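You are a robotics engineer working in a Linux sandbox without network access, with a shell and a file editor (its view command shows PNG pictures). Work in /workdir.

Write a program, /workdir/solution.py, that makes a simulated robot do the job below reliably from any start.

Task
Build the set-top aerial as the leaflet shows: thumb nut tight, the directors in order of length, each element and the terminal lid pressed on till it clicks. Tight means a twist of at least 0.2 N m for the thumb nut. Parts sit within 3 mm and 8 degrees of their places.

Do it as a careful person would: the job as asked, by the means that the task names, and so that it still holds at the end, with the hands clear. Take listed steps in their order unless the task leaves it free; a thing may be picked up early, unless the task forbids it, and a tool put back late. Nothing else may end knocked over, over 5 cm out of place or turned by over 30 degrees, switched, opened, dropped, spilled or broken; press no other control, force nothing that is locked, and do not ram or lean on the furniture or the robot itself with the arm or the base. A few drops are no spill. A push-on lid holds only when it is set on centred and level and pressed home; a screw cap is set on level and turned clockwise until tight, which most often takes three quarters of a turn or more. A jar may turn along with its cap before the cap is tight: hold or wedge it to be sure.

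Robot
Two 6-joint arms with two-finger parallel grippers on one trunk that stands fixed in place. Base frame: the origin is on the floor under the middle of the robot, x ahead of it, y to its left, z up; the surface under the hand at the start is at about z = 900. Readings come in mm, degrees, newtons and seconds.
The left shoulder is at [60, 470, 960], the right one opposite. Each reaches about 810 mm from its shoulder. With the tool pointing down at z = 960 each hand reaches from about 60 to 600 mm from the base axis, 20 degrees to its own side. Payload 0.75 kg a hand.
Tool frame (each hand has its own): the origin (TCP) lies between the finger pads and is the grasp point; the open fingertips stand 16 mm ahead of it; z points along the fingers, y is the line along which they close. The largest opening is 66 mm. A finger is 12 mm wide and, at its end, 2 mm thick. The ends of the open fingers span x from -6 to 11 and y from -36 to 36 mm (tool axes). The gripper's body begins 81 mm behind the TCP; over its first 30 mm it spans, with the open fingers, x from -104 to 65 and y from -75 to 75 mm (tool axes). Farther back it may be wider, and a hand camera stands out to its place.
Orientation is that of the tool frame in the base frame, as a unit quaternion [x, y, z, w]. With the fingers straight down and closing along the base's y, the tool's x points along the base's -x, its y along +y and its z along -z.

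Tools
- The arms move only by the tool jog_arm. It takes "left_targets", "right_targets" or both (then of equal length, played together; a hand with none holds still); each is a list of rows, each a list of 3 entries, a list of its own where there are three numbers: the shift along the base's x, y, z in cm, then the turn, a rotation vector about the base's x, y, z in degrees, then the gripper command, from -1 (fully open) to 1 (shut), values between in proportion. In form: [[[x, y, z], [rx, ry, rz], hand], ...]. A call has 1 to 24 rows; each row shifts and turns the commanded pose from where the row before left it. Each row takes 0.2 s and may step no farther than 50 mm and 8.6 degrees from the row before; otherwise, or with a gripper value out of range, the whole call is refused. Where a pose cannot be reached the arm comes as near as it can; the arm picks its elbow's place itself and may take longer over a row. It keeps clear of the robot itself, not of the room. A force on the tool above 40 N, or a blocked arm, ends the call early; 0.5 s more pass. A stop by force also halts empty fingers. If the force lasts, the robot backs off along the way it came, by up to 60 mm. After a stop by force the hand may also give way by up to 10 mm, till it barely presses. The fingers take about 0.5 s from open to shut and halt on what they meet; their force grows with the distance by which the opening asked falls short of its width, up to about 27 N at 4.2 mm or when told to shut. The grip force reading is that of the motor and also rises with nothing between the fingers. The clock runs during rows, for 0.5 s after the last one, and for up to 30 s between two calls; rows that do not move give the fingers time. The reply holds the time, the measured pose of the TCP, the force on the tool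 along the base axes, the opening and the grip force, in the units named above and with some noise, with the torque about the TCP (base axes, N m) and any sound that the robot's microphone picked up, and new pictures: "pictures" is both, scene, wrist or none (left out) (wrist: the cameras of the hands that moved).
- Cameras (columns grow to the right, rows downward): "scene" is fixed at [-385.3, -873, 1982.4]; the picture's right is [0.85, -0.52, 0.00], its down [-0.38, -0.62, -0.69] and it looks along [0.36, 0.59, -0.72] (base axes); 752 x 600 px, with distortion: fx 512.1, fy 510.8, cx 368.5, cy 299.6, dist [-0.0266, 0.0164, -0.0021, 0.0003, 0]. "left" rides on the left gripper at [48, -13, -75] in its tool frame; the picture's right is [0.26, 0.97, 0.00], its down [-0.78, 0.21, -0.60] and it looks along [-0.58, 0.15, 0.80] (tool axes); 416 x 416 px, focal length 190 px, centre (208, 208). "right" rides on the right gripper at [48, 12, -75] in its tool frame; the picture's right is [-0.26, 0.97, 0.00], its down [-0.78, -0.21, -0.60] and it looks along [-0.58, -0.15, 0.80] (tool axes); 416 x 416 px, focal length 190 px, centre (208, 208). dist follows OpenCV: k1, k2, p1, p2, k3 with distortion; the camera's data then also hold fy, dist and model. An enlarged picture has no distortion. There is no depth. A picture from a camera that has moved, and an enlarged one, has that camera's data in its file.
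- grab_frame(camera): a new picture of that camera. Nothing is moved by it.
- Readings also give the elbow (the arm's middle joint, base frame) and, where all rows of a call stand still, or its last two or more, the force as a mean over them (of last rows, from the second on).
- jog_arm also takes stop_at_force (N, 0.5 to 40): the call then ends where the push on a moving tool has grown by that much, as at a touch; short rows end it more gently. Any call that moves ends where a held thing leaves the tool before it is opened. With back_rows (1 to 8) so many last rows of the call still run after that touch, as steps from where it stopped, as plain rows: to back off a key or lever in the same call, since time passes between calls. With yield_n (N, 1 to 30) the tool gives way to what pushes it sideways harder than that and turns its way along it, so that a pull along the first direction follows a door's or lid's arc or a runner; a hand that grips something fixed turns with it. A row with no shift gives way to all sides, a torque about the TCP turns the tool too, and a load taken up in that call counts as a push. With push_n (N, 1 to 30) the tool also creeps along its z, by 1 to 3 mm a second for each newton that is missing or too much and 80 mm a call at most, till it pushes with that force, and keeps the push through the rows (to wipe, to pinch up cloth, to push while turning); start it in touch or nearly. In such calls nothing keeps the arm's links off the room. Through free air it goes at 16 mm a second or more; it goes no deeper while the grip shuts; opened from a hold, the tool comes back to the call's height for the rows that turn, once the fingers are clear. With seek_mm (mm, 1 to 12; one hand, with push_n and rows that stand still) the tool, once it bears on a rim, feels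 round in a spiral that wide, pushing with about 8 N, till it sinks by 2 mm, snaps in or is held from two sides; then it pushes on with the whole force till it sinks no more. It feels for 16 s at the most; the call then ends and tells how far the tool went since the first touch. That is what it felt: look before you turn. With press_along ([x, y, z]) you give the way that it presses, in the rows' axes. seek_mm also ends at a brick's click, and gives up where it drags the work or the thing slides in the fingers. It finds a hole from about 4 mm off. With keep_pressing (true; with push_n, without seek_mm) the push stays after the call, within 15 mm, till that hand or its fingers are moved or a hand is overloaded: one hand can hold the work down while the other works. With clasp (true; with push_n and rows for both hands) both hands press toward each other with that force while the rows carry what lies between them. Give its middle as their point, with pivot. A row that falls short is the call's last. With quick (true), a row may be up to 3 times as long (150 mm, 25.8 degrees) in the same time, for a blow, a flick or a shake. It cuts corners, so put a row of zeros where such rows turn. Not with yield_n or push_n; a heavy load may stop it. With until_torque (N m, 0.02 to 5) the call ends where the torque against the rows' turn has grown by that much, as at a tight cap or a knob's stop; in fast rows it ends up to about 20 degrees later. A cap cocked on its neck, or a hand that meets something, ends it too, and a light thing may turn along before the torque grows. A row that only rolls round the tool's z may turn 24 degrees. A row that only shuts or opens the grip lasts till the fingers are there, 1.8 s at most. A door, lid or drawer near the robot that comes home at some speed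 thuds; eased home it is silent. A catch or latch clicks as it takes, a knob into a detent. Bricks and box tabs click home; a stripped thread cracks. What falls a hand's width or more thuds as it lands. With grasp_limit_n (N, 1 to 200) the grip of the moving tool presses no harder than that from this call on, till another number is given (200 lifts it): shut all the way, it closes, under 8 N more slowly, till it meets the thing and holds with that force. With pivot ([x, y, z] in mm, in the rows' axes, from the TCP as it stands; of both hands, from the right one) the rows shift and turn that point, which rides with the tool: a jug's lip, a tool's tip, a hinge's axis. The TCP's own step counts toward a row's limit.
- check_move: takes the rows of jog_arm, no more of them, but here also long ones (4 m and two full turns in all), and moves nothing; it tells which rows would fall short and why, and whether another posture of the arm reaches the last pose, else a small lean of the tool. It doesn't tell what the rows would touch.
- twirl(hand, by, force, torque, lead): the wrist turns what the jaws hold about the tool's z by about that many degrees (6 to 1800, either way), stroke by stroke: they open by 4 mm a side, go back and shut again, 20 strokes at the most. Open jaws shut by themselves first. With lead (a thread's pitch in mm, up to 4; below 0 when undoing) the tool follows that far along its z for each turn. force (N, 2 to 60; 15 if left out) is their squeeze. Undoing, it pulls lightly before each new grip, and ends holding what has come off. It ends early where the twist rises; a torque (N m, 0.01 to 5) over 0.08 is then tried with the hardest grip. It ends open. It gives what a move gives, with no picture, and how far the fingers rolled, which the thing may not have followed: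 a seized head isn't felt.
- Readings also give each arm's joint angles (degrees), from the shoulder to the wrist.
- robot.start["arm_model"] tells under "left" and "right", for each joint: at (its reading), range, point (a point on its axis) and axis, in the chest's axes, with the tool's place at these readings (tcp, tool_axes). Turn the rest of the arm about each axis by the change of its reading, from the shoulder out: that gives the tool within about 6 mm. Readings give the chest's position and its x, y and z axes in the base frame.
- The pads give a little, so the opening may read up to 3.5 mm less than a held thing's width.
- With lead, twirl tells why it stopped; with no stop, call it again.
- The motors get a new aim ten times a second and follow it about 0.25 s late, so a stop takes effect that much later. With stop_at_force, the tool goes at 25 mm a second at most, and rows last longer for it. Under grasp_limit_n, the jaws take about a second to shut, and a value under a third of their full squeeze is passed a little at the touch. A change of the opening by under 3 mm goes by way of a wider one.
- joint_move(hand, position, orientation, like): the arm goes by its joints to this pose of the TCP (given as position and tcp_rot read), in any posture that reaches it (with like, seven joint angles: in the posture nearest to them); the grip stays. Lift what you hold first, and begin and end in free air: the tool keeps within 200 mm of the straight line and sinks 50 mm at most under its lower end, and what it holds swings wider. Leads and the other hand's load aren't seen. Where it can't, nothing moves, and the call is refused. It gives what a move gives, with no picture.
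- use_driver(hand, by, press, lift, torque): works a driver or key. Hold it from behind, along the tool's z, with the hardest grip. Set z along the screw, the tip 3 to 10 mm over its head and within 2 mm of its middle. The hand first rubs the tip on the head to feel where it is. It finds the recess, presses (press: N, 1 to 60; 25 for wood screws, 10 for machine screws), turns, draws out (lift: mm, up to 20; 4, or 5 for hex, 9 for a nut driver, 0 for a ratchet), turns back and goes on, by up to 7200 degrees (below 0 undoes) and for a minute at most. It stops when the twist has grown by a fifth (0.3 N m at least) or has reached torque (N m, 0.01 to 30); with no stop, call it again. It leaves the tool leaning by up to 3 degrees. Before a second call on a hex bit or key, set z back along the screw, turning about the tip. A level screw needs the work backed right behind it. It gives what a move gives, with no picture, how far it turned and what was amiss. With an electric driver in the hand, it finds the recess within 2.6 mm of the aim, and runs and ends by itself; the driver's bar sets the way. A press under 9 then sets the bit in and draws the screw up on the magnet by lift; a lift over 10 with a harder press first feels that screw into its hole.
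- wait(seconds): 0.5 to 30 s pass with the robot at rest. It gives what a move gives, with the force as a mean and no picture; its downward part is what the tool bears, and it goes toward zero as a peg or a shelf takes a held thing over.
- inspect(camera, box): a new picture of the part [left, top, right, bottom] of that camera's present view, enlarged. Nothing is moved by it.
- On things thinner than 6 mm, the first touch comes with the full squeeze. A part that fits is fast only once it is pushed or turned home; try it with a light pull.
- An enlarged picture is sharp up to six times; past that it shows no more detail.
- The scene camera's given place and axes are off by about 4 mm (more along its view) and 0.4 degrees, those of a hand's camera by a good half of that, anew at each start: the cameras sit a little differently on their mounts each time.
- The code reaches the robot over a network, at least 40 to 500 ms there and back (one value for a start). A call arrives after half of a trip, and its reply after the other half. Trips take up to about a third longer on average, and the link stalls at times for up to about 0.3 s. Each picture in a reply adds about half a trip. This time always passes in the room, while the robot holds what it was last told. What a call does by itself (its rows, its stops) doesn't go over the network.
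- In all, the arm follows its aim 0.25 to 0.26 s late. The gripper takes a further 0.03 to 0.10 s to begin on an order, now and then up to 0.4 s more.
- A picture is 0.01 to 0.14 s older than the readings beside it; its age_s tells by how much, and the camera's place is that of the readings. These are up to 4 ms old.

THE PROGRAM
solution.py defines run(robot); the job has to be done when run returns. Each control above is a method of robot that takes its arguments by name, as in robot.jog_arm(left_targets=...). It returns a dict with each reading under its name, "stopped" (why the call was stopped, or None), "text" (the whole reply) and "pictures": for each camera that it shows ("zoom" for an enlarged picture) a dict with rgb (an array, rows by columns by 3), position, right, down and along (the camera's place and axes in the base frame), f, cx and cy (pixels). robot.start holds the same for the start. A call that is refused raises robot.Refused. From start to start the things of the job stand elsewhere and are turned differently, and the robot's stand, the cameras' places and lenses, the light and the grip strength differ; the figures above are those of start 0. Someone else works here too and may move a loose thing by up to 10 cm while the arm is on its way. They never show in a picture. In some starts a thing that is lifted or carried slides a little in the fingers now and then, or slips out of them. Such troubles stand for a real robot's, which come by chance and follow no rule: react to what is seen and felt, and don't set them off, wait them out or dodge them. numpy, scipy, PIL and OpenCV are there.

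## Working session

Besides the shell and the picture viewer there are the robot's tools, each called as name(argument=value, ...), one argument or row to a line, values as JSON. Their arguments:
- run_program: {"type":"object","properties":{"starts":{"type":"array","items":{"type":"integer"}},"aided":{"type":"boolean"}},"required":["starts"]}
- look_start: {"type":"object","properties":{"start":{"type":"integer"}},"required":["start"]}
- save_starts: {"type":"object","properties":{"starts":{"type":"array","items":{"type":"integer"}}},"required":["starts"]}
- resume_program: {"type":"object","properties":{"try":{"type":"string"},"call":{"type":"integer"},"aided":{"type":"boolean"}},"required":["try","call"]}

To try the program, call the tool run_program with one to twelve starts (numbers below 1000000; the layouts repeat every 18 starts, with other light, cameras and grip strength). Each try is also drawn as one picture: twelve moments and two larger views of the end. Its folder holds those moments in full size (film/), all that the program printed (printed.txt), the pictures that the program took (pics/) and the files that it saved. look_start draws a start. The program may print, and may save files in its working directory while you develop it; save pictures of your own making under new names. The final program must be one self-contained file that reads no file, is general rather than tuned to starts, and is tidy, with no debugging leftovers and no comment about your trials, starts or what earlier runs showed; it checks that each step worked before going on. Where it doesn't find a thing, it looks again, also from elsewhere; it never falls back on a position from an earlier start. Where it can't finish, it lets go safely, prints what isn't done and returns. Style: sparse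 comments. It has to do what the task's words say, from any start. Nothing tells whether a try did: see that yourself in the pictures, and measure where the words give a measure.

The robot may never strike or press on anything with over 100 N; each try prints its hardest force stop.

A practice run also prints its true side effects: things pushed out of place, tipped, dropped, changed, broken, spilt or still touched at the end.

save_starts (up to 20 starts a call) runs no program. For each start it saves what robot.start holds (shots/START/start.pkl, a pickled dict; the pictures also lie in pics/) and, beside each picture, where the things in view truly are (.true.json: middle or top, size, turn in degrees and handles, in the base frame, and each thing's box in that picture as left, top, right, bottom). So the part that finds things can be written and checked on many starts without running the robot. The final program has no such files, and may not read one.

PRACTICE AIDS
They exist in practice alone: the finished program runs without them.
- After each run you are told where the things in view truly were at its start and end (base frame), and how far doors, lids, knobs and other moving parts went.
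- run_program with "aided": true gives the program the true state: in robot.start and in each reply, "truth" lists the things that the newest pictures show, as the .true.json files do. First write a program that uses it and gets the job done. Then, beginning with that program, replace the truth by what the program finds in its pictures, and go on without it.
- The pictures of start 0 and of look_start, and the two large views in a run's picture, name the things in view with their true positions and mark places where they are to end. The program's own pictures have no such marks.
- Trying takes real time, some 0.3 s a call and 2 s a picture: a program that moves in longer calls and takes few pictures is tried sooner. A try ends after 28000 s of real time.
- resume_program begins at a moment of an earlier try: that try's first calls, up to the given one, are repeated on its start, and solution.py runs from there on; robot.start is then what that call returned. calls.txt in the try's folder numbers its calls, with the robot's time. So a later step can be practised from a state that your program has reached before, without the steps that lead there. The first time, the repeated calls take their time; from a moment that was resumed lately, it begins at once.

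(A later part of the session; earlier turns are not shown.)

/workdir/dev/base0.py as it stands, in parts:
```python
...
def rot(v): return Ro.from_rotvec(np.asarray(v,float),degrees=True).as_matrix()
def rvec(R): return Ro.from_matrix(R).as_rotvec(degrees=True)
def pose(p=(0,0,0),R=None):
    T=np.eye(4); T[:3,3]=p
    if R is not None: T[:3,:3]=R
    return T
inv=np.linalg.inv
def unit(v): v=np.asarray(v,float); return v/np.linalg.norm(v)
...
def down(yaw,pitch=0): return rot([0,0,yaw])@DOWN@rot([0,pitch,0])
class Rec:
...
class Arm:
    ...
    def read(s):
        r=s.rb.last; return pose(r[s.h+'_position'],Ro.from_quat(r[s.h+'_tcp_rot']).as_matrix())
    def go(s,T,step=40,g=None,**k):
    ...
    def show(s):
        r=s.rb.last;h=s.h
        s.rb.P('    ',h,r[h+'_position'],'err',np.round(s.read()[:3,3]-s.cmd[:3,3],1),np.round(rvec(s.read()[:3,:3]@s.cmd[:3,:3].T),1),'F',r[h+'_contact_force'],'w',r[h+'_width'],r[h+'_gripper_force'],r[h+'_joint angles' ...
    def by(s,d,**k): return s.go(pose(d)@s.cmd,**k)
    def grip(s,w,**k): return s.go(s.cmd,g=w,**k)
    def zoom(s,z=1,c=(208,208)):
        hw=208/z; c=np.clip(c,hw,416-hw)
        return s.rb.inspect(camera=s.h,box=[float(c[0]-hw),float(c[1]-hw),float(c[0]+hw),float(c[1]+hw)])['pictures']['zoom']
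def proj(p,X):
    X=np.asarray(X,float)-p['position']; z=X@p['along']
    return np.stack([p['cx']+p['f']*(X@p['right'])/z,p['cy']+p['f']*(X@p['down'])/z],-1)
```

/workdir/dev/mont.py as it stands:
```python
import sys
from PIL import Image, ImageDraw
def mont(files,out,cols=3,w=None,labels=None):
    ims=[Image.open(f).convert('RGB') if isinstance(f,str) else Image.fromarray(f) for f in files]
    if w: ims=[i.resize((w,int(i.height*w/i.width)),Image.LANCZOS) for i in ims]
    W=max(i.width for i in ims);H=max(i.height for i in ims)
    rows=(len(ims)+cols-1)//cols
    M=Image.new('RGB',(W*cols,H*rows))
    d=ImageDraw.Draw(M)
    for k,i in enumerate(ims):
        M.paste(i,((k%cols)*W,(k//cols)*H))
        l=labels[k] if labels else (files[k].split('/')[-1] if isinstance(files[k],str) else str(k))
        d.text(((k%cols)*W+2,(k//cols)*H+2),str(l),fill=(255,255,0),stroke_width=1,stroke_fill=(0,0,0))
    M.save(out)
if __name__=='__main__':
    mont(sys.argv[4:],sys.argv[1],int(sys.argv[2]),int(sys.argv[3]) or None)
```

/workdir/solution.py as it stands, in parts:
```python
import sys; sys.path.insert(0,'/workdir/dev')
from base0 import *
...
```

run_program(
  starts=[7,15,16],
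  aided=true,
)

```text
start 7: the program ran to its end; ended at 222 s after 196 calls; force stops 0; side effects: none; picture: runs/005_start7/film.png
truly, at the start (base frame, mm): aerial foot middle [487.0, -80.0, 923.0], turned 89.0 degrees; mast middle [387.0, -614.0, 963.0], turned 172.0 degrees; boom middle [275.0, -105.0, 907.0], turned -90.0 degrees; thumb nut middle [447.0, -262.0, 907.0], turned 73.0 degrees; reflector middle [405.0, -550.0, 954.0], turned -90.0 degrees; dipole middle [336.0, -208.0, 915.0], turned -2.0 degrees; director middle [420.0, 220.0, 926.0], turned -90.0 degrees; director middle [420.0, 328.0, 926.0], turned -90.0 degrees; director middle [297.0, 171.0, 911.0], turned -5.0 degrees; director middle [376.0, 414.0, 911.0], turned -95.0 degrees; director middle [489.0, 136.0, 920.0], turned 98.0 degrees; director middle [420.0, 292.0, 926.0], turned -90.0 degrees; director middle [297.0, 30.0, 911.0], turned 95.0 degrees; terminal lid middle [405.0, -320.0, 908.0], turned -114.0 degrees; director board middle [420.0, 220.0, 912.0], turned -90.0 degrees; flat screwdriver middle [677.0, 287.0, 912.0], turned 32.0 degrees
truly, at the end (base frame, mm): aerial foot middle [487.0, -80.0, 923.0], turned 89.0 degrees; mast middle [387.0, -614.0, 963.0], turned 172.0 degrees; boom middle [275.0, -105.0, 907.0], turned -90.0 degrees; thumb nut middle [447.0, -262.0, 907.0], turned 73.0 degrees; reflector middle [405.0, -550.0, 954.0], turned -90.0 degrees; dipole middle [336.0, -208.0, 915.0], turned -2.0 degrees; director middle [420.0, 220.0, 926.0], turned -90.0 degrees; director middle [420.0, 328.0, 926.0], turned -90.0 degrees; director middle [297.0, 171.0, 911.0], turned -5.0 degrees; director middle [376.0, 414.0, 911.0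], turned -95.0 degrees; director middle [489.0, 136.0, 920.0], turned 98.0 degrees; director middle [420.0, 292.0, 926.0], turned -90.0 degrees; director middle [297.0, 30.0, 911.0], turned 95.0 degrees; terminal lid middle [405.0, -320.0, 908.0], turned -114.0 degrees; fittings board middle [405.0, -470.0, 915.0], turned -90.0 degrees; lid middle [440.0, -705.0, 1110.0], turned -90.0 degrees

start 15: the program ran to its end; ended at 242 s after 196 calls; force stops 0; side effects: none; picture: runs/005_start15/film.png
truly, at the start (base frame, mm): aerial foot middle [445.0, 15.0, 923.0], turned -118.0 degrees; mast middle [252.0, -366.0, 963.0], turned 22.0 degrees; boom middle [275.0, -5.0, 907.0], turned -90.0 degrees; thumb nut middle [232.0, -178.0, 907.0], turned -179.0 degrees; reflector middle [405.0, -450.0, 954.0], turned -90.0 degrees; dipole middle [456.0, -217.0, 915.0], turned -75.0 degrees; director middle [420.0, 320.0, 926.0], turned -90.0 degrees; director middle [420.0, 428.0, 926.0], turned -90.0 degrees; director middle [420.0, 248.0, 926.0], turned -90.0 degrees; director middle [420.0, 356.0, 926.0], turned -90.0 degrees; director middle [257.0, 175.0, 912.0], turned -1.0 degrees; director middle [420.0, 392.0, 926.0], turned -90.0 degrees; director middle [420.0, 284.0, 926.0], turned -90.0 degrees; terminal lid middle [464.0, -373.0, 916.0], turned 25.0 degrees; lid middle [440.0, -605.0, 1110.0], turned -90.0 degrees; director board middle [420.0, 320.0, 912.0], turned -90.0 degrees
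truly, at the end (base frame, mm): aerial foot middle [445.0, 15.0, 923.0], turned -118.0 degrees; mast middle [252.0, -366.0, 963.0], turned 22.0 degrees; boom middle [275.0, -5.0, 907.0], turned -90.0 degrees; thumb nut middle [232.0, -178.0, 907.0], turned -179.0 degrees; reflector middle [405.0, -450.0, 954.0], turned -90.0 degrees; dipole middle [456.0, -217.0, 915.0], turned -75.0 degrees; director middle [420.0, 320.0, 926.0], turned -90.0 degrees; director middle [420.0, 428.0, 926.0], turned -90.0 degrees; director middle [420.0, 248.0, 926.0], turned -90.0 degrees; director middle [420.0, 356.0, 926.0], turned -90.0 degrees; director middle [257.0, 175.0, 912.0], turned -1.0 degrees; director middle [420.0, 392.0, 926.0], turned -90.0 degrees; director middle [420.0, 284.0, 926.0], turned -90.0 degrees; terminal lid middle [464.0, -373.0, 916.0], turned 25.0 degrees; lid middle [440.0, -605.0, 1110.0], turned -90.0 degrees; enamel mug middle [320.0, -605.0, 940.0], turned -180.0 degrees

start 16: the program ran to its end; ended at 206 s after 196 calls; force stops 0; side effects: none; picture: runs/005_start16/film.png
truly, at the start (base frame, mm): aerial foot middle [483.0, -37.0, 923.0], turned -70.0 degrees; mast middle [426.0, -573.0, 963.0], turned 41.0 degrees; boom middle [272.0, -50.0, 907.0], turned -91.0 degrees; thumb nut middle [354.0, -536.0, 907.0], turned 6.0 degrees; reflector middle [405.0, -500.0, 954.0], turned -90.0 degrees; dipole middle [303.0, -175.0, 916.0], turned 1.0 degrees; director middle [420.0, 270.0, 926.0], turned -90.0 degrees; director middle [420.0, 378.0, 926.0], turned -90.0 degrees; director middle [307.0, 83.0, 911.0], turned 2.0 degrees; director middle [378.0, 460.0, 911.0], turned 94.0 degrees; director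 middle [420.0, 162.0, 926.0], turned -90.0 degrees; director middle [420.0, 342.0, 926.0], turned -90.0 degrees; director middle [420.0, 234.0, 926.0], turned -90.0 degrees; terminal lid middle [386.0, -232.0, 908.0], turned -172.0 degrees; director board middle [420.0, 270.0, 912.0], turned -90.0 degrees; flat screwdriver middle [677.0, 337.0, 912.0], turned 32.0 degrees
truly, at the end (base frame, mm): aerial foot middle [483.0, -37.0, 923.0], turned -70.0 degrees; mast middle [426.0, -573.0, 963.0], turned 41.0 degrees; boom middle [272.0, -50.0, 907.0], turned -91.0 degrees; thumb nut middle [354.0, -536.0, 907.0], turned 6.0 degrees; reflector middle [405.0, -500.0, 954.0], turned -90.0 degrees; dipole middle [303.0, -175.0, 916.0], turned 1.0 degrees; director middle [420.0, 270.0, 926.0], turned -90.0 degrees; director middle [420.0, 378.0, 926.0], turned -90.0 degrees; director middle [307.0, 83.0, 911.0], turned 2.0 degrees; director middle [378.0, 460.0, 911.0], turned 94.0 degrees; director middle [420.0, 162.0, 926.0], turned -90.0 degrees; director middle [420.0, 342.0, 926.0], turned -90.0 degrees; director middle [420.0, 234.0, 926.0], turned -90.0 degrees; terminal lid middle [386.0, -232.0, 908.0], turned -172.0 degrees; lid middle [440.0, -655.0, 1110.0], turned -90.0 degrees; enamel mug middle [320.0, -655.0, 940.0], turned 180.0 degrees
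```

```bash
cd /workdir; python3 - <<'E'
import sys,glob,pickle; sys.path.insert(0,'dev')
from mont import mont
f=[x[:-3]+'png' for x in sorted(glob.glob('runs/005_start15/rec/*.pkl')) if pickle.load(open(x,'rb'))['tag']=='leaf']
import cv2
mont([cv2.imread(x)[::-1,::-1,::-1].copy() for x in f],'tmp/m.png',4,None)
E
```

```text
(no output)
```

View /workdir/tmp/m.png

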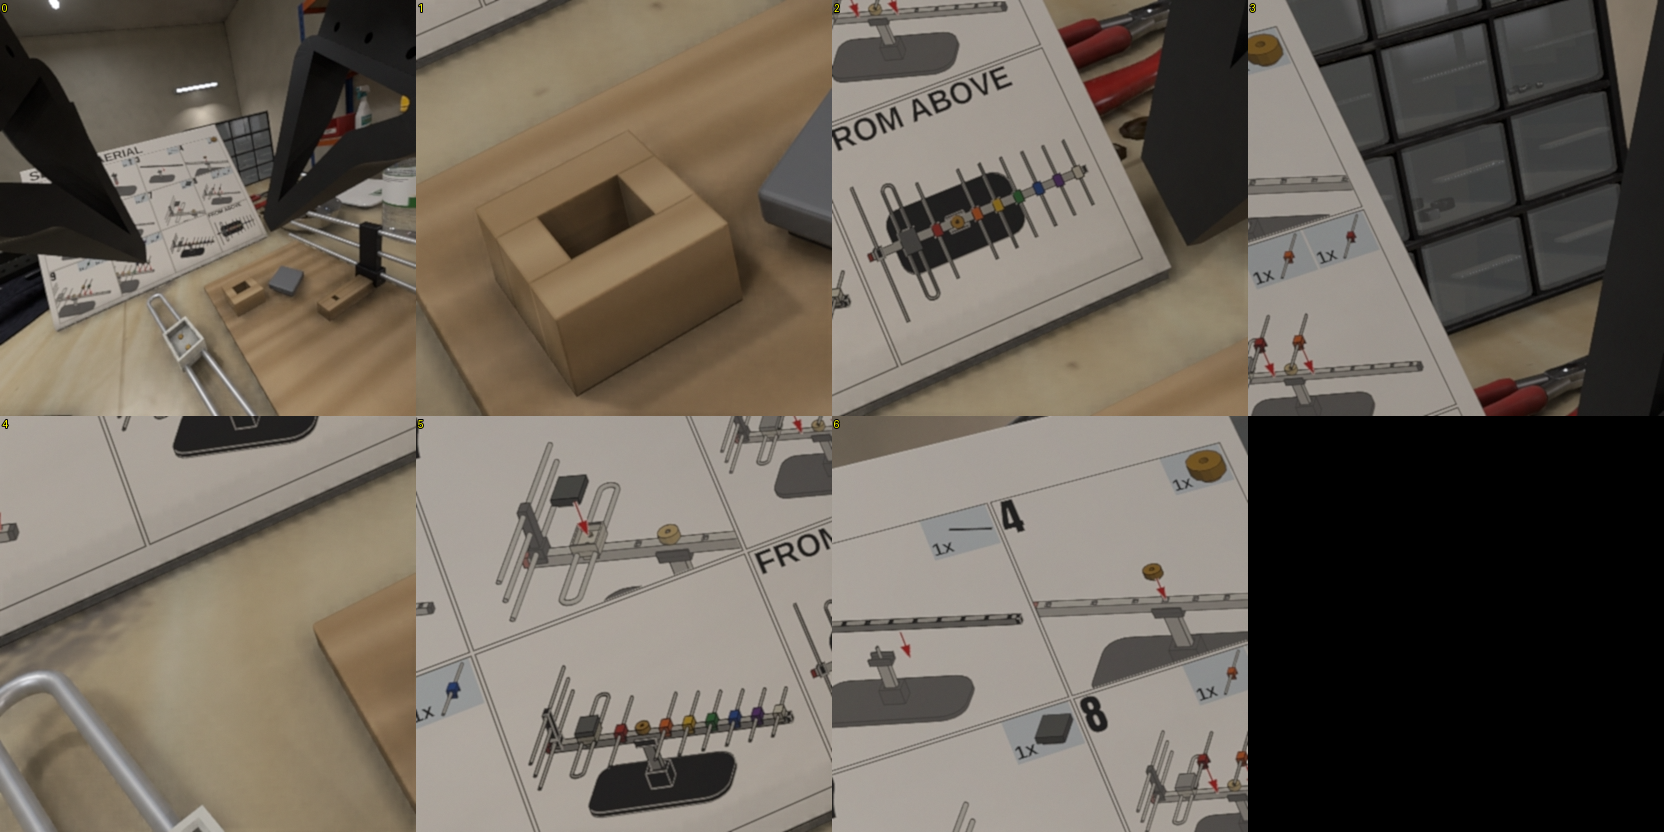

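```bash
cd /workdir; cat > dev/ba0.py <<'E'
import sys,glob; sys.path.insert(0,'/workdir/dev')
from base0 import *
import scipy.sparse as sp
from scipy.sparse.linalg import spsolve
np.set_printoptions(precision=2,suppress=True,linewidth=200)
def load(run,cam=None,tag=None):
    out=[]
    for x in sorted(glob.glob(run+'/rec/*.pkl')):
        d=pickle.load(open(x,'rb'))
        if (cam and d['cam']!=cam) or (tag and d['tag']!=tag): continue
        d['rgb']=cv2.imread(x[:-3]+'png')[...,::-1].copy(); d['n']=int(x.split('/')[-1][:4])
        d['T']=pose(d['position'],Ro.from_matrix(np.stack([d['right'],d['down'],d['along']],1)).as_matrix())
        if d['cam']!='scene':
            s=d['state'];h=d['cam']; d['q']=np.delete(np.array(s[h+'_joint angles']),2); d['tool']=pose(s[h+'_position'],Ro.from_quat(s[h+'_tcp_rot']).as_matrix())
        out.append(d)
    return out
def tracks(V):
    mx=np.percentile(np.stack([v['rgb'].max(2) for v in V]),90,axis=0)
    mask=cv2.erode((mx>95).astype(np.uint8),np.ones((9,9)))
    sift=cv2.SIFT_create(contrastThreshold=0.012)
    for v in V:
        k,d=sift.detectAndCompute(cv2.cvtColor(v['rgb'],cv2.COLOR_RGB2GRAY),mask)
        v['uv']=np.array([p.pt for p in k])+0.25; v['d']=d
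    par={}
    def find(a):
        while par.setdefault(a,a)!=a: a=par[a]
        return a
    bf=cv2.BFMatcher()
    for i in range(len(V)):
        for j in range(i+1,min(len(V),i+14)):
            m=[(a.queryIdx,a.trainIdx) for a,b in bf.knnMatch(V[i]['d'],V[j]['d'],k=2) if a.distance<.72*b.distance]
            if len(m)<15: continue
            m=np.array(m); f=V[i]['f']
            E,inl=cv2.findEssentialMat(V[i]['uv'][m[:,0]],V[j]['uv'][m[:,1]],focal=f,pp=(208,208),method=cv2.USAC_MAGSAC,threshold=.7)
            if inl is None or inl.sum()<12: continue
            for a,b in m[inl.ravel()>0]: par[find((i,a))]=find((j,b))
    G={}
    for a in list(par): G.setdefault(find(a),[]).append(a)
    return [g for g in G.values() if len(g)>=3 and len({i for i,_ in g})==len(g)]
def ba(V,tr):
    ci=np.array([i for g in tr for i,_ in g]); pi=np.array([k for k,g in enumerate(tr) for _ in g]); uv=np.array([(V[i]['uv'][a]-208)/V[i]['f'] for g in tr for i,a in g])
    T0=np.array([v['T'] for v in V]); T=T0.copy()
    d=np.einsum('nij,nj->ni',T[ci,:3,:3],np.c_[uv,np.ones(len(uv))]); d/=np.linalg.norm(d,axis=1)[:,None]
    A=np.zeros((len(tr),3,3)); b=np.zeros((len(tr),3)); M=np.eye(3)-d[:,:,None]*d[:,None]
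    np.add.at(A,pi,M+1e-3*np.eye(3)); np.add.at(b,pi,np.einsum('nij,nj->ni',M,T[ci,:3,3])+1e-3*(T[ci,:3,3]+500*d)); X=np.linalg.solve(A,b[...,None])[...,0]
    n=len(V)
    for it in range(40):
        Xc=np.einsum('nji,nj->ni',T[ci,:3,:3],X[pi]-T[ci,:3,3]); z=np.maximum(Xc[:,2],30)
        r=(Xc[:,:2]/z[:,None]-uv)*190; e=np.linalg.norm(r,axis=1); s=max(.4,10*.75**it); w=1/np.sqrt(1+(e/s)**2)/.3
        Jc=np.zeros((len(uv),2,3)); Jc[:,0,0]=Jc[:,1,1]=190/z; Jc[:,:,2]=-190*Xc[:,:2]/z[:,None]**2
        Jx=np.einsum('nab,ncb->nac',Jc,T[ci,:3,:3])*w[:,None,None]
        Jr=np.cross(Jx,(X[pi]-T[ci,:3,3])[:,None])*np.pi/180
        vals=np.concatenate([-Jx,Jr,Jx],2); cols=np.concatenate([6*ci[:,None]+np.arange(6),6*n+3*pi[:,None]+np.arange(3)],1)[:,None].repeat(2,1)
        J=sp.csr_matrix((vals.ravel(),(np.arange(2*len(uv)).repeat(9),cols.ravel())),shape=(2*len(uv),6*n+3*len(tr)))
        pw=np.r_[np.tile([1/15]*3+[1/3]*3,n)**2,np.full(3*len(tr),1e-5)]
        x0=np.r_[np.concatenate([np.r_[T[i,:3,3]-T0[i,:3,3],rvec(T[i,:3,:3]@T0[i,:3,:3].T)] for i in range(n)]),np.zeros(3*len(tr))]
        dx=-spsolve((J.T@J+sp.diags(pw)).tocsc(),J.T@(r*w[:,None]).ravel()+pw*x0)
        for i in range(n): T[i,:3,3]+=dx[6*i:6*i+3]; T[i,:3,:3]=rot(dx[6*i+3:6*i+6])@T[i,:3,:3]
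        X+=dx[6*n:].reshape(-1,3)
    cnt=np.bincount(ci[e<.8],minlength=n)
    print('tracks',len(tr),'obs',len(uv),'med',np.median(e),'cnt',cnt)
    return T,X,cnt,(ci[e<1],pi[e<1],uv[e<1])
if __name__=='__main__':
    out={}
    for s in (7,15,16):
        for h in ('right','left'):
            V=load(f'runs/005_start{s}',h,'cal'); T,X,cnt,obs=ba(V,tracks(V))
            out[s,h]=dict(T=T,X=X,cnt=cnt,obs=obs,T0=np.array([v['T'] for v in V]),q=np.array([v['q'] for v in V]),tool=np.array([v['tool'] for v in V]),f=V[0]['f'])
    pickle.dump(out,open('tmp/ba0.pkl','wb'))
E
time python3 dev/ba0.py
```

```text
tracks 1356 obs 7185 med 0.22176582312105114 cnt [ 85  68 148 101 114 144  71 210 149 114 120  70 107 124 166 141 145 176 147 182 215 201 165 159 116 123 147 191 150 106  88 127 147 141 113 144 143 121 110  75 107 120  68  85  44]
tracks 1713 obs 9048 med 0.24628573397743928 cnt [ 91 104  59  79  64 106 130 100 105 137 179 104 161  85 133  89 152 159  76 134  84 147 331 291 157 142 331 170 176 107 112 286 113 349 343 225 252 123 156 110 269 302 272 203  49]
tracks 1910 obs 11496 med 0.20163671549752468 cnt [172  86 130 122 161 302 105 297 236 201 231 165 139 215 279 191 255 405 199 346 435 366 300 317 214 167 277 391 349 170 150 170 303 233 200 199 199 185 229  96 184 162 146 126 103]
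tracks 1403 obs 7305 med 0.2238748129425728 cnt [ 55  73  39  68  36  70 105  66  89 127 145  90 100  74 102  67  97 132  61 112  91 127 271 302 132 128 270 142 158  97  84 257  85 305 283 186 195  78 121  85 260 256 249 166  31]
tracks 1641 obs 9136 med 0.20306350707501983 cnt [124  79 149 126 137 238 115 231 177 161 168 113 146 160 212 154 158 331 155 235 333 276 238 237 162 154 205 282 221 163 134 179 244 200 158 150 161 157 178  97 131 141  81 106  81]
tracks 1072 obs 5353 med 0.23044472770591035 cnt [ 44  53  37  42  32  57  70  47  68  98 100  55  90  51  75  61 104  71  48  68  53  98 162 209  97  96 183 102 113  85  67 189  76 227 219 126 115  58  82  51 157 150 150 102  30]
real	5m57.822s
user	6m5.278s
sys	0m8.868s
```

```bash
cd /workdir; cat > dev/cal0.py <<'E'
import sys; sys.path.insert(0,'/workdir/dev')
from base0 import *
from scipy.optimize import least_squares
np.set_printoptions(precision=2,suppress=True,linewidth=200)
D=pickle.load(open('tmp/ba0.pkl','rb'))
def Rn(ax,a):
    return Ro.from_rotvec(np.outer(a,ax),degrees=True).as_matrix()
def fk(q,h):
    sg=1 if h=='left' else -1
    q=np.atleast_2d(q); p=np.tile([60,470.*sg,960],(len(q),1)); P=[];A=[]
    R=Rn([0,0,-sg],q[:,0]); P.append(p);A.append(R@[0,0,-sg])
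    R=R@Rn([0,1,0],q[:,1]); P.append(p);A.append(R@[0,1,0]); p=p+R@[60,0,300]
    R=R@Rn([0,1,0],q[:,2]); P.append(p);A.append(R@[0,1,0]); p=p+R@[0,0,300]
    R=R@Rn([0,0,-sg],q[:,3]); P.append(p);A.append(R@[0,0,-sg])
    R=R@Rn([0,1,0],q[:,4]); P.append(p);A.append(R@[0,1,0])
    R=R@Rn([0,0,-sg],q[:,5]); P.append(p);A.append(R@[0,0,-sg]); p=p+R@[0,0,199.8]
    T=np.tile(np.eye(4),(len(q),1,1)); T[:,:3,:3]=R; T[:,:3,3]=p
    return T,np.stack(P,1),np.stack(A,1)
def torques(q,h):
    T,P,A=fk(q,h)
    ms=[(1,.8,P[:,1]*.4+P[:,2]*.6),(2,.75,P[:,2]*.45+P[:,3]*.55),(5,.85,(T@[6,0,-115,1])[:,:3])]
    t=np.zeros((len(q),6))
    for last,m,c in ms:
        for j in range(last+1): t[:,j]+=np.einsum('ni,ni->n',np.cross(c-P[:,j],[0,0,-9.81*m]),A[:,j])/1000
    return t
if __name__=='__main__':
  for (s,h),d in D.items():
    q=d['q']; T,P,A=fk(q,h)
    C=inv(d['tool'][0])@d['T0'][0]; tau=torques(q,h)
    print(s,h,'fk err',np.abs(T[:,:3,3]-d['tool'][:,:3,3]).max(0),np.abs(rvec(T[:,:3,:3]@d['tool'][:,:3,:3].transpose(0,2,1))).max(0),'cam',C[:3,3],rvec(C[:3,:3]),d['f'])
    def res(x,mode):
        dq=np.r_[0,x[7:11],0]+0*q
        if mode>=1: dq=dq+tau*np.r_[0,x[17:21],0]
        if mode>=2: dq=dq+np.tanh(tau/.03)*np.r_[0,0,0,x[21:23],0]
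        if mode>=3: dq=dq+(q-q.mean(0))*x[23:29]/100
        M=fk(q+dq,h)[0]@inv(T)@d['T0']@inv(C)@pose(x[11:14],rot(x[14:17]))@C
        W=d['T'].copy(); W[:,:3,3]=(W[:,:3,3]-W[:,:3,3].mean(0))*(1+x[6]/100)+W[:,:3,3].mean(0); W=pose(x[:3],rot(x[3:6]))@W
        E=inv(M@inv(C))@W@inv(C)
        return (W-M)[:,:3,3],rvec(E[:,:3,:3])
    for mode in range(4):
        f=lambda x:np.r_[res(x,mode)[0].ravel()/1,res(x,mode)[1].ravel()/.2,x[7:]/10]
        x=least_squares(f,np.zeros(29)).x; a,b=res(x,mode)
        print('  ',mode,a.std(0),b.std(0),'off',x[7:11],'cam',x[11:17],'comp',x[17:21],'play',x[21:23],x[23:])
E
python3 dev/cal0.py
```

```text
7 right fk err [0.79 0.57 0.6 ] [0.15 0.17 0.18] cam [ 46.99  12.62 -73.7 ] [-25.65 -33.55 100.66] 189.8
   0 [0.34 0.35 0.39] [0.06 0.06 0.05] off [-0.65 -0.21  2.   -2.92] cam [ 3.24 -1.09 -5.22 -0.03  0.12 -2.84] comp [0. 0. 0. 0.] play [0. 0.] [0. 0. 0. 0. 0. 0.]
   1 [0.34 0.35 0.39] [0.06 0.06 0.05] off [-0.66  0.16  2.01 -2.92] cam [ 3.26 -1.09 -5.17 -0.03  0.11 -2.84] comp [-0.   -0.09  0.07  0.09] play [0. 0.] [0. 0. 0. 0. 0. 0.]
   2 [0.34 0.34 0.39] [0.06 0.06 0.05] off [-0.66  0.16  2.01 -2.92] cam [ 3.25 -1.09 -5.17 -0.03  0.11 -2.84] comp [-0.   -0.1   0.14  0.15] play [-0.01 -0.01] [0. 0. 0. 0. 0. 0.]
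   3 [0.35 0.35 0.38] [0.06 0.05 0.04] off [-0.72 -0.02  2.   -2.92] cam [ 3.15 -1.13 -5.6  -0.02  0.13 -2.87] comp [-0.01 -0.03  0.69 -0.38] play [-0.01  0.  ] [-0.15 -0.43 -0.63  0.63 -0.56 -0.07]
7 left fk err [0.6  0.59 0.47] [0.16 0.18 0.19] cam [ 46.25 -12.46 -74.22] [-31.47 -23.94  72.41] 189.8
   0 [0.41 0.35 0.33] [0.06 0.05 0.05] off [ 0.08 -0.06  3.03  3.09] cam [-1.61  3.12  0.88 -0.12  0.04  3.06] comp [0. 0. 0. 0.] play [0. 0.] [0. 0. 0. 0. 0. 0.]
   1 [0.42 0.34 0.31] [0.05 0.05 0.05] off [0.1  0.85 3.04 3.1 ] cam [-1.6   3.12  1.   -0.11  0.03  3.07] comp [-0.01 -0.24  0.19  0.12] play [0. 0.] [0. 0. 0. 0. 0. 0.]
   2 [0.42 0.34 0.31] [0.05 0.05 0.05] off [0.1  0.84 3.04 3.09] cam [-1.59  3.12  1.   -0.11  0.03  3.06] comp [-0.01 -0.24  0.31  0.17] play [-0.01 -0.01] [0. 0. 0. 0. 0. 0.]
   3 [0.41 0.31 0.31] [0.05 0.05 0.05] off [0.17 0.44 3.   3.16] cam [-1.8   3.14  0.76 -0.1  -0.01  3.09] comp [-0.05 -0.11 -0.45 -0.32] play [-0.01 -0.01] [-0.02 -0.04 -0.63 -0.86 -0.63 -0.02]
15 right fk err [0.61 1.01 0.64] [0.16 0.18 0.15] cam [ 48.01  12.44 -73.84] [-25.54 -33.41 100.71] 189.8
   0 [0.26 0.27 0.32] [0.06 0.04 0.05] off [-0.06 -0.22  3.41 -3.94] cam [ 1.38  0.27  0.77 -0.2   0.    1.49] comp [0. 0. 0. 0.] play [0. 0.] [0. 0. 0. 0. 0. 0.]
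   1 [0.26 0.26 0.31] [0.06 0.04 0.05] off [-0.01  0.04  3.43 -3.94] cam [ 1.38  0.24  0.81 -0.2   0.    1.48] comp [-0.01 -0.07  0.02  0.17] play [0. 0.] [0. 0. 0. 0. 0. 0.]
   2 [0.26 0.26 0.31] [0.06 0.04 0.05] off [-0.01  0.05  3.43 -3.94] cam [ 1.37  0.24  0.81 -0.2   0.    1.48] comp [-0.01 -0.07  0.01  0.29] play [ 0.   -0.01] [0. 0. 0. 0. 0. 0.]
   3 [0.25 0.27 0.31] [0.05 0.04 0.04] off [-0.46  0.38  3.42 -4.02] cam [ 1.26  0.19  0.22 -0.19  0.02  1.46] comp [ 0.07 -0.13  0.55 -0.04] play [-0. -0.] [-0.17 -1.29 -0.58  0.65 -0.39  0.02]
15 left fk err [0.8  0.73 0.71] [0.17 0.11 0.19] cam [ 47.92 -12.56 -74.56] [-31.07 -23.96  72.4 ] 189.8
   0 [0.24 0.31 0.38] [0.07 0.04 0.04] off [-0.03 -0.02 -1.27 -1.73] cam [ 0.34  0.55  0.93 -0.3   0.13  0.66] comp [0. 0. 0. 0.] play [0. 0.] [0. 0. 0. 0. 0. 0.]
   1 [0.24 0.31 0.39] [0.06 0.04 0.04] off [ 0.02 -0.14 -1.25 -1.74] cam [ 0.3   0.54  0.77 -0.29  0.13  0.67] comp [-0.01  0.03 -0.04 -0.16] play [0. 0.] [0. 0. 0. 0. 0. 0.]
   2 [0.24 0.31 0.39] [0.06 0.04 0.04] off [ 0.02 -0.13 -1.25 -1.74] cam [ 0.31  0.55  0.77 -0.3   0.13  0.67] comp [-0.01  0.03  0.07 -0.21] play [-0.01  0.01] [0. 0. 0. 0. 0. 0.]
   3 [0.24 0.31 0.37] [0.06 0.04 0.03] off [ 0.36 -0.81 -1.26 -1.71] cam [ 0.46  0.56  0.94 -0.29  0.16  0.68] comp [-0.08  0.2   0.98 -0.21] play [-0.01  0.  ] [ 0.12  0.78 -0.05  1.13  0.06 -0.01]
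16 right fk err [0.74 0.77 0.64] [0.18 0.19 0.17] cam [ 48.39  11.68 -73.75] [-25.93 -33.23 100.7 ] 189.8
   0 [0.21 0.21 0.33] [0.03 0.05 0.04] off [-0.13 -0.17 -2.61  0.91] cam [-1.21  1.28  1.4   0.18 -0.03 -2.09] comp [0. 0. 0. 0.] play [0. 0.] [0. 0. 0. 0. 0. 0.]
   1 [0.2  0.23 0.3 ] [0.03 0.04 0.04] off [-0.19  0.38 -2.63  0.92] cam [-1.12  1.28  1.6   0.18 -0.04 -2.07] comp [ 0.01 -0.14  0.01  0.32] play [0. 0.] [0. 0. 0. 0. 0. 0.]
   2 [0.2  0.23 0.3 ] [0.03 0.04 0.04] off [-0.19  0.38 -2.62  0.92] cam [-1.12  1.28  1.6   0.18 -0.04 -2.07] comp [ 0.01 -0.14  0.02  0.34] play [-0. -0.] [0. 0. 0. 0. 0. 0.]
   3 [0.2  0.23 0.31] [0.03 0.04 0.03] off [-0.37  0.53 -2.63  0.85] cam [-1.13  1.23  1.32  0.19 -0.01 -2.09] comp [ 0.04 -0.16  0.83 -0.27] play [-0.  0.] [-0.08 -0.55 -0.38  0.94 -0.64  0.04]
16 left fk err [0.74 0.79 0.63] [0.14 0.2  0.14] cam [ 47.85 -12.5  -74.51] [-31.1  -24.14  72.52] 189.8
   0 [0.46 0.58 0.58] [0.08 0.09 0.05] off [ 0.08 -0.14  1.64 -1.51] cam [ 1.53 -0.72 -0.71  0.18  0.22  0.03] comp [0. 0. 0. 0.] play [0. 0.] [0. 0. 0. 0. 0. 0.]
   1 [0.46 0.58 0.58] [0.08 0.09 0.05] off [ 0.1   0.43  1.65 -1.5 ] cam [ 1.55 -0.7  -0.66  0.18  0.22  0.03] comp [-0.01 -0.15 -0.02  0.22] play [0. 0.] [0. 0. 0. 0. 0. 0.]
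   2 [0.46 0.57 0.58] [0.08 0.09 0.05] off [ 0.09  0.42  1.65 -1.5 ] cam [ 1.55 -0.7  -0.66  0.18  0.22  0.03] comp [-0.01 -0.15 -0.06  0.3 ] play [ 0.   -0.01] [0. 0. 0. 0. 0. 0.]
   3 [0.42 0.58 0.56] [0.08 0.08 0.04] off [ 0.26  0.04  1.66 -1.57] cam [ 1.59 -0.63 -1.03  0.17  0.26  0.05] comp [-0.05 -0.03  1.29 -0.11] play [ 0.01 -0.01] [-0.21 -0.01 -0.58  1.57 -0.55 -0.04]
```

```bash
cd /workdir; cat > solution.py <<'E'
import sys; sys.path.insert(0,'/workdir/dev')
from base0 import *
def run(robot):
    rb=Rec(robot); L=Arm(rb,'left'); R=Arm(rb,'right')
    sc=robot.start['pictures']['scene']
    L.go(pose([250,470,1150],down(0)))
    R.go(pose([300,-380,1000],down(-30,20)))
    for w in (66,33,0):
        R.grip(w); R.zoom(1); R.zoom(2.5,(208,180))
    R.grip(66)
    R.go(pose([300,-480,1200],down(0)))
    c=np.array([330,-620,1330.]); v=unit(sc['position']-c); z=unit(np.array([0,0,-1.])+v*v[2]); w=np.cross(z,v)
    for Rm in (np.stack([-w,v,z],1),np.stack([v,w,z],1),np.stack([w,-v,z],1),np.stack([-v,-w,z],1))[1:]:
        R.go(pose(c+Rm@[0,0,100],Rm)); u=proj(sc,c)
        rb.inspect(camera='scene',box=[u[0]-180,u[1]-145,u[0]+180,u[1]+145])
E
```

```text
(no output)
```

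run_program(
  starts=[12],
  aided=true,
)

```text
start 12: the program ran to its end; ended at 19 s after 19 calls; force stops 0; side effects: none; picture: runs/006_start12/film.png
truly, at the start (base frame, mm): aerial foot middle [518.0, -104.0, 923.0], turned 118.0 degrees; mast middle [497.0, -310.0, 971.0], turned -93.0 degrees; boom middle [328.0, 32.0, 907.0], turned -92.0 degrees; thumb nut middle [450.0, -310.0, 915.0], turned -90.0 degrees; reflector middle [455.0, -450.0, 954.0], turned -90.0 degrees; dipole middle [455.0, -390.0, 930.0], turned -90.0 degrees; director middle [477.0, 332.0, 926.0], turned -93.0 degrees; director middle [416.0, 486.0, 911.0], turned -109.0 degrees; director middle [473.0, 260.0, 926.0], turned -93.0 degrees; director middle [405.0, 162.0, 912.0], turned -155.0 degrees; director middle [281.0, 179.0, 911.0], turned -170.0 degrees; director middle [481.0, 404.0, 926.0], turned -93.0 degrees; director middle [533.0, 158.0, 911.0], turned 90.0 degrees; terminal lid middle [357.0, -283.0, 916.0], turned 152.0 degrees; director board middle [477.0, 332.0, 912.0], turned -93.0 degrees; fittings board middle [455.0, -370.0, 915.0], turned -90.0 degrees
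truly, at the end (base frame, mm): aerial foot middle [518.0, -104.0, 923.0], turned 118.0 degrees; mast middle [497.0, -310.0, 971.0], turned -93.0 degrees; boom middle [328.0, 32.0, 907.0], turned -92.0 degrees; thumb nut middle [450.0, -310.0, 915.0], turned -90.0 degrees; reflector middle [455.0, -450.0, 954.0], turned -90.0 degrees; dipole middle [455.0, -390.0, 930.0], turned -90.0 degrees; director middle [477.0, 332.0, 926.0], turned -93.0 degrees; director middle [416.0, 486.0, 911.0], turned -109.0 degrees; director middle [473.0, 260.0, 926.0], turned -93.0 degrees; director middle [405.0, 162.0, 912.0], turned -155.0 degrees; director middle [281.0, 179.0, 911.0], turned -170.0 degrees; director middle [533.0, 158.0, 911.0], turned 90.0 degrees; terminal lid middle [357.0, -283.0, 916.0], turned 152.0 degrees; lid middle [490.0, -605.0, 1110.0], turned -90.0 degrees; kettle lid middle [378.0, -755.0, 1037.0], turned 180.0 degrees; water bottle middle [490.0, -605.0, 1006.0], turned -90.0 degrees
```

```bash
cd /workdir; python3 - <<'E'
import sys,glob,pickle; sys.path.insert(0,'dev')
from mont import mont
from ba0 import *
V=load('runs/006_start12')
ims=[]
for v in V:
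    if v['cam']=='scene':
        s=v['state'];T=pose(s['right_position'],Ro.from_quat(s['right_tcp_rot']).as_matrix())
        im=(255*(v['rgb']/255)**.5).astype(np.uint8)
        ax=int(np.argmin(np.abs((v['position']-T[:3,3])@T[:3,:2])))
        for a in range(-100,101,20):
            for z in range(-240,21,20):
                p=np.array([0,0,z,1.]);p[ax]=a; u=proj(v,(T@p)[:3]).astype(int)
                cv2.circle(im,tuple(u),1 if a and z else 2,(255,0,0),-1)
                if z==20: cv2.putText(im,'xy'[ax]+str(a),tuple(u+[-15,15]),0,.35,(0,0,255))
                if a==-100: cv2.putText(im,str(z),tuple(u),0,.35,(0,0,255))
        ims.append(im)
mont(ims,'tmp/m.png',3,None)
def grid(im):
    im=cv2.resize((255*(im/255)**.45).astype(np.uint8),None,fx=1.6,fy=1.6,interpolation=cv2.INTER_CUBIC)
    return im
mont([grid(v['rgb']) for v in V if v['cam']!='scene'][0::2]+[grid(v['rgb']) for v in V if v['cam']!='scene'][1::2],'tmp/m2.png',3,None)
E
```

```text
(no output)
```

View /workdir/tmp/m.png

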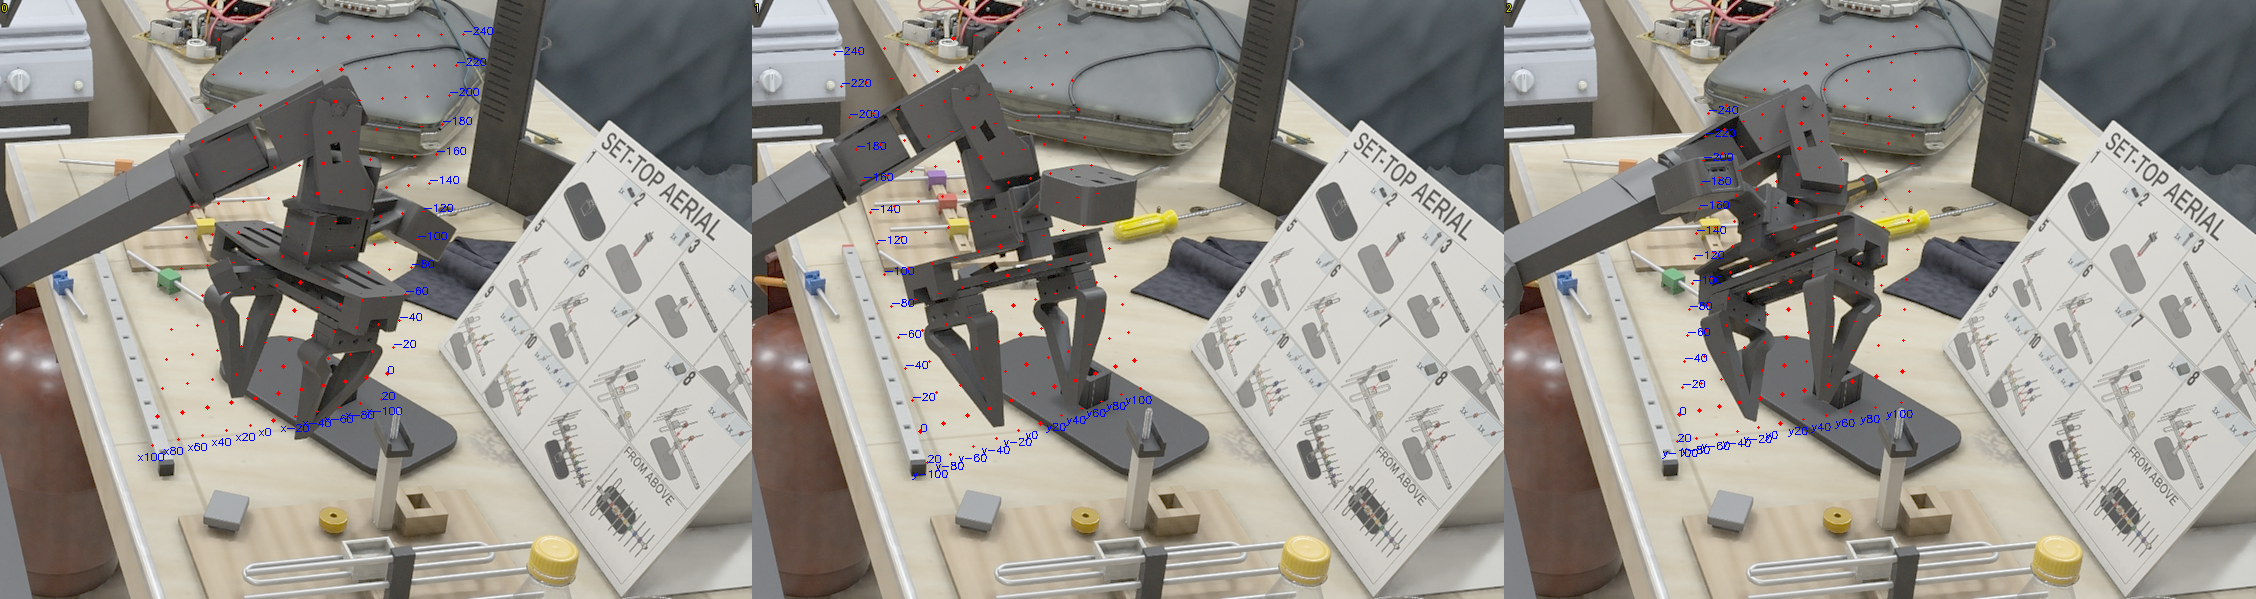

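View /workdir/tmp/m2.png

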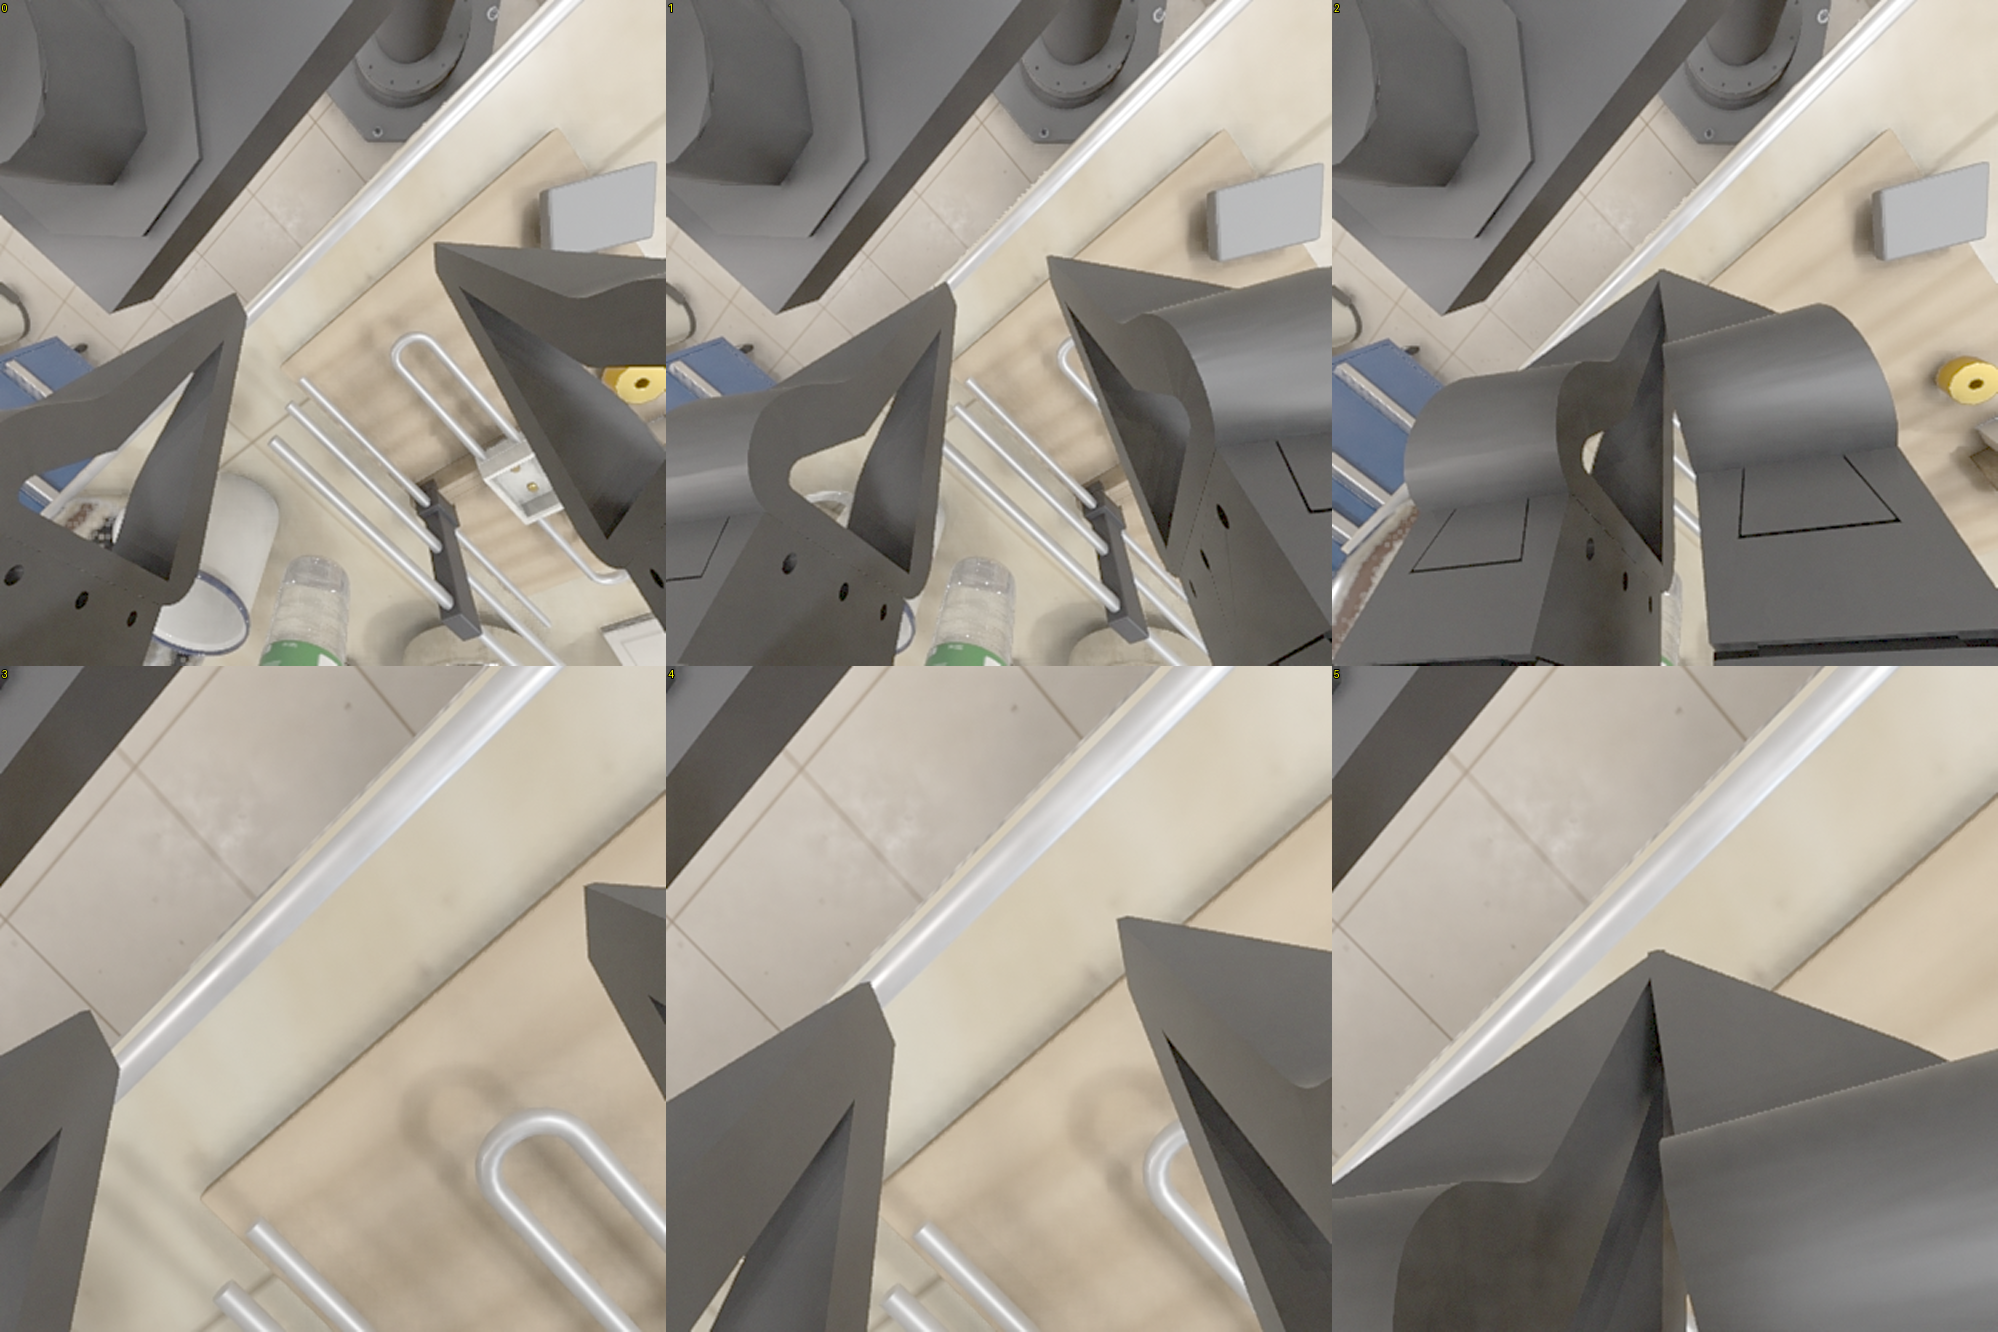

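```bash
cd /workdir; python3 - <<'E'
import sys,glob,pickle; sys.path.insert(0,'dev')
from ba0 import *
V=load('runs/006_start12','right')
C=inv(V[0]['tool'])@V[0]['T']; print(C, [v['state']['right_width'] for v in V])
def tri(obs):
    A=np.zeros((3,3));b=np.zeros(3);rays=[]
    for k,side,u,v in obs:
        p=V[k];w=p['state']['right_width']
        d=C[:3,:3]@unit([(u/1.6-p['cx'])/p['f'],(v/1.6-p['cy'])/p['f'],1]); o=C[:3,3]-[0,side*w/2,0]
        d=d*[1,side,1];o=o*[1,side,1]
        M=np.eye(3)-np.outer(d,d);A+=M;b+=M@o;rays.append((M,o))
    X=np.linalg.solve(A,b);return X,np.array([np.linalg.norm(M@(X-o)) for M,o in rays])
print('A',tri([(1,-1,90,1010-666),(3,-1,871-666,982-666),(1,1,584,885-666),(3,1,1117-666,919-666)]))
print('Aout',tri([(1,-1,83,1012-666),(3,-1,863-666,984-666),(1,1,594,883-666),(3,1,1127-666,916-666)]))
print('B',tri([(1,-1,120,1070-666),(3,-1,895-666,1044-666),(1,1,588,958-666),(3,1,1128-666,985-666)]))
print('inner bottom',tri([(0,-1,194,585),(2,-1,259,582),(4,-1,338,580)]))
print('hole apex',tri([(0,-1,227,337),(2,-1,942-666,329),(0,1,465,290),(2,1,1067-666,302)]))
print('hole bottom',tri([(0,-1,169,581),(2,-1,908-666,572),(4,-1,1661-1332,563),(0,1,607,538),(2,1,1166-666,548)]))
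print('knee base in',tri([(2,-1,768-666,513),(4,-1,1567-1332,492),(2,1,1214-666,447),(4,1,1697-1332,473)]))
print('knee base out',tri([(4,-1,1421-1332,512),(4,1,1897-1332,445)]))
print('knee top out',tri([(4,-1,1462-1332,380),(4,1,1820-1332,304)]))
print('knee top in',tri([(4,-1,1580-1332,363),(2,1,1152-666,315),(4,1,1663-1332,343)]))
print('base in',tri([(4,-1,1531-1332,655),(4,1,1713-1332,644)]))
print('base out',tri([(4,-1,1335-1332,660),(4,1,2010-1332,628)]))
E
```

```text
[[ -0.25  -0.78  -0.58  47.4 ]
 [  0.97  -0.2   -0.15  12.29]
 [  0.    -0.6    0.8  -74.36]
 [  0.     0.     0.     1.  ]] [65.7, 65.7, 32.9, 32.9, 0.1, 0.1]
A (array([ 5.83,  0.88, 19.48]), array([0.26, 0.61, 0.61, 0.16]))
Aout (array([ 5.58,  2.24, 20.03]), array([0.29, 0.62, 0.6 , 0.23]))
B (array([-4.09,  0.75, 19.02]), array([0.42, 0.54, 0.48, 0.47]))
inner bottom (array([-26.73,   6.29, -54.36]), array([0.63, 0.53, 0.67]))
hole apex (array([-3.14,  4.19,  4.38]), array([0.9, 0.8, 1.7, 0.5]))
hole bottom (array([-19.65,   7.61, -54.36]), array([0.42, 0.11, 1.57, 1.15, 0.74]))
knee base in (array([ 16.8 ,   7.96, -57.75]), array([0.33, 0.85, 1.11, 0.29]))
knee base out (array([ 15.87,  27.49, -57.16]), array([0.12, 0.12]))
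knee top out (array([ 22.94,  26.18, -41.34]), array([0.1, 0.1]))
knee top in (array([ 24.55,   6.39, -45.1 ]), array([1.24, 1.51, 0.42]))
base in (array([ 15.16,   7.52, -70.07]), array([0.06, 0.06]))
base out (array([ 16.14,  26.71, -70.03]), array([0.04, 0.04]))
```

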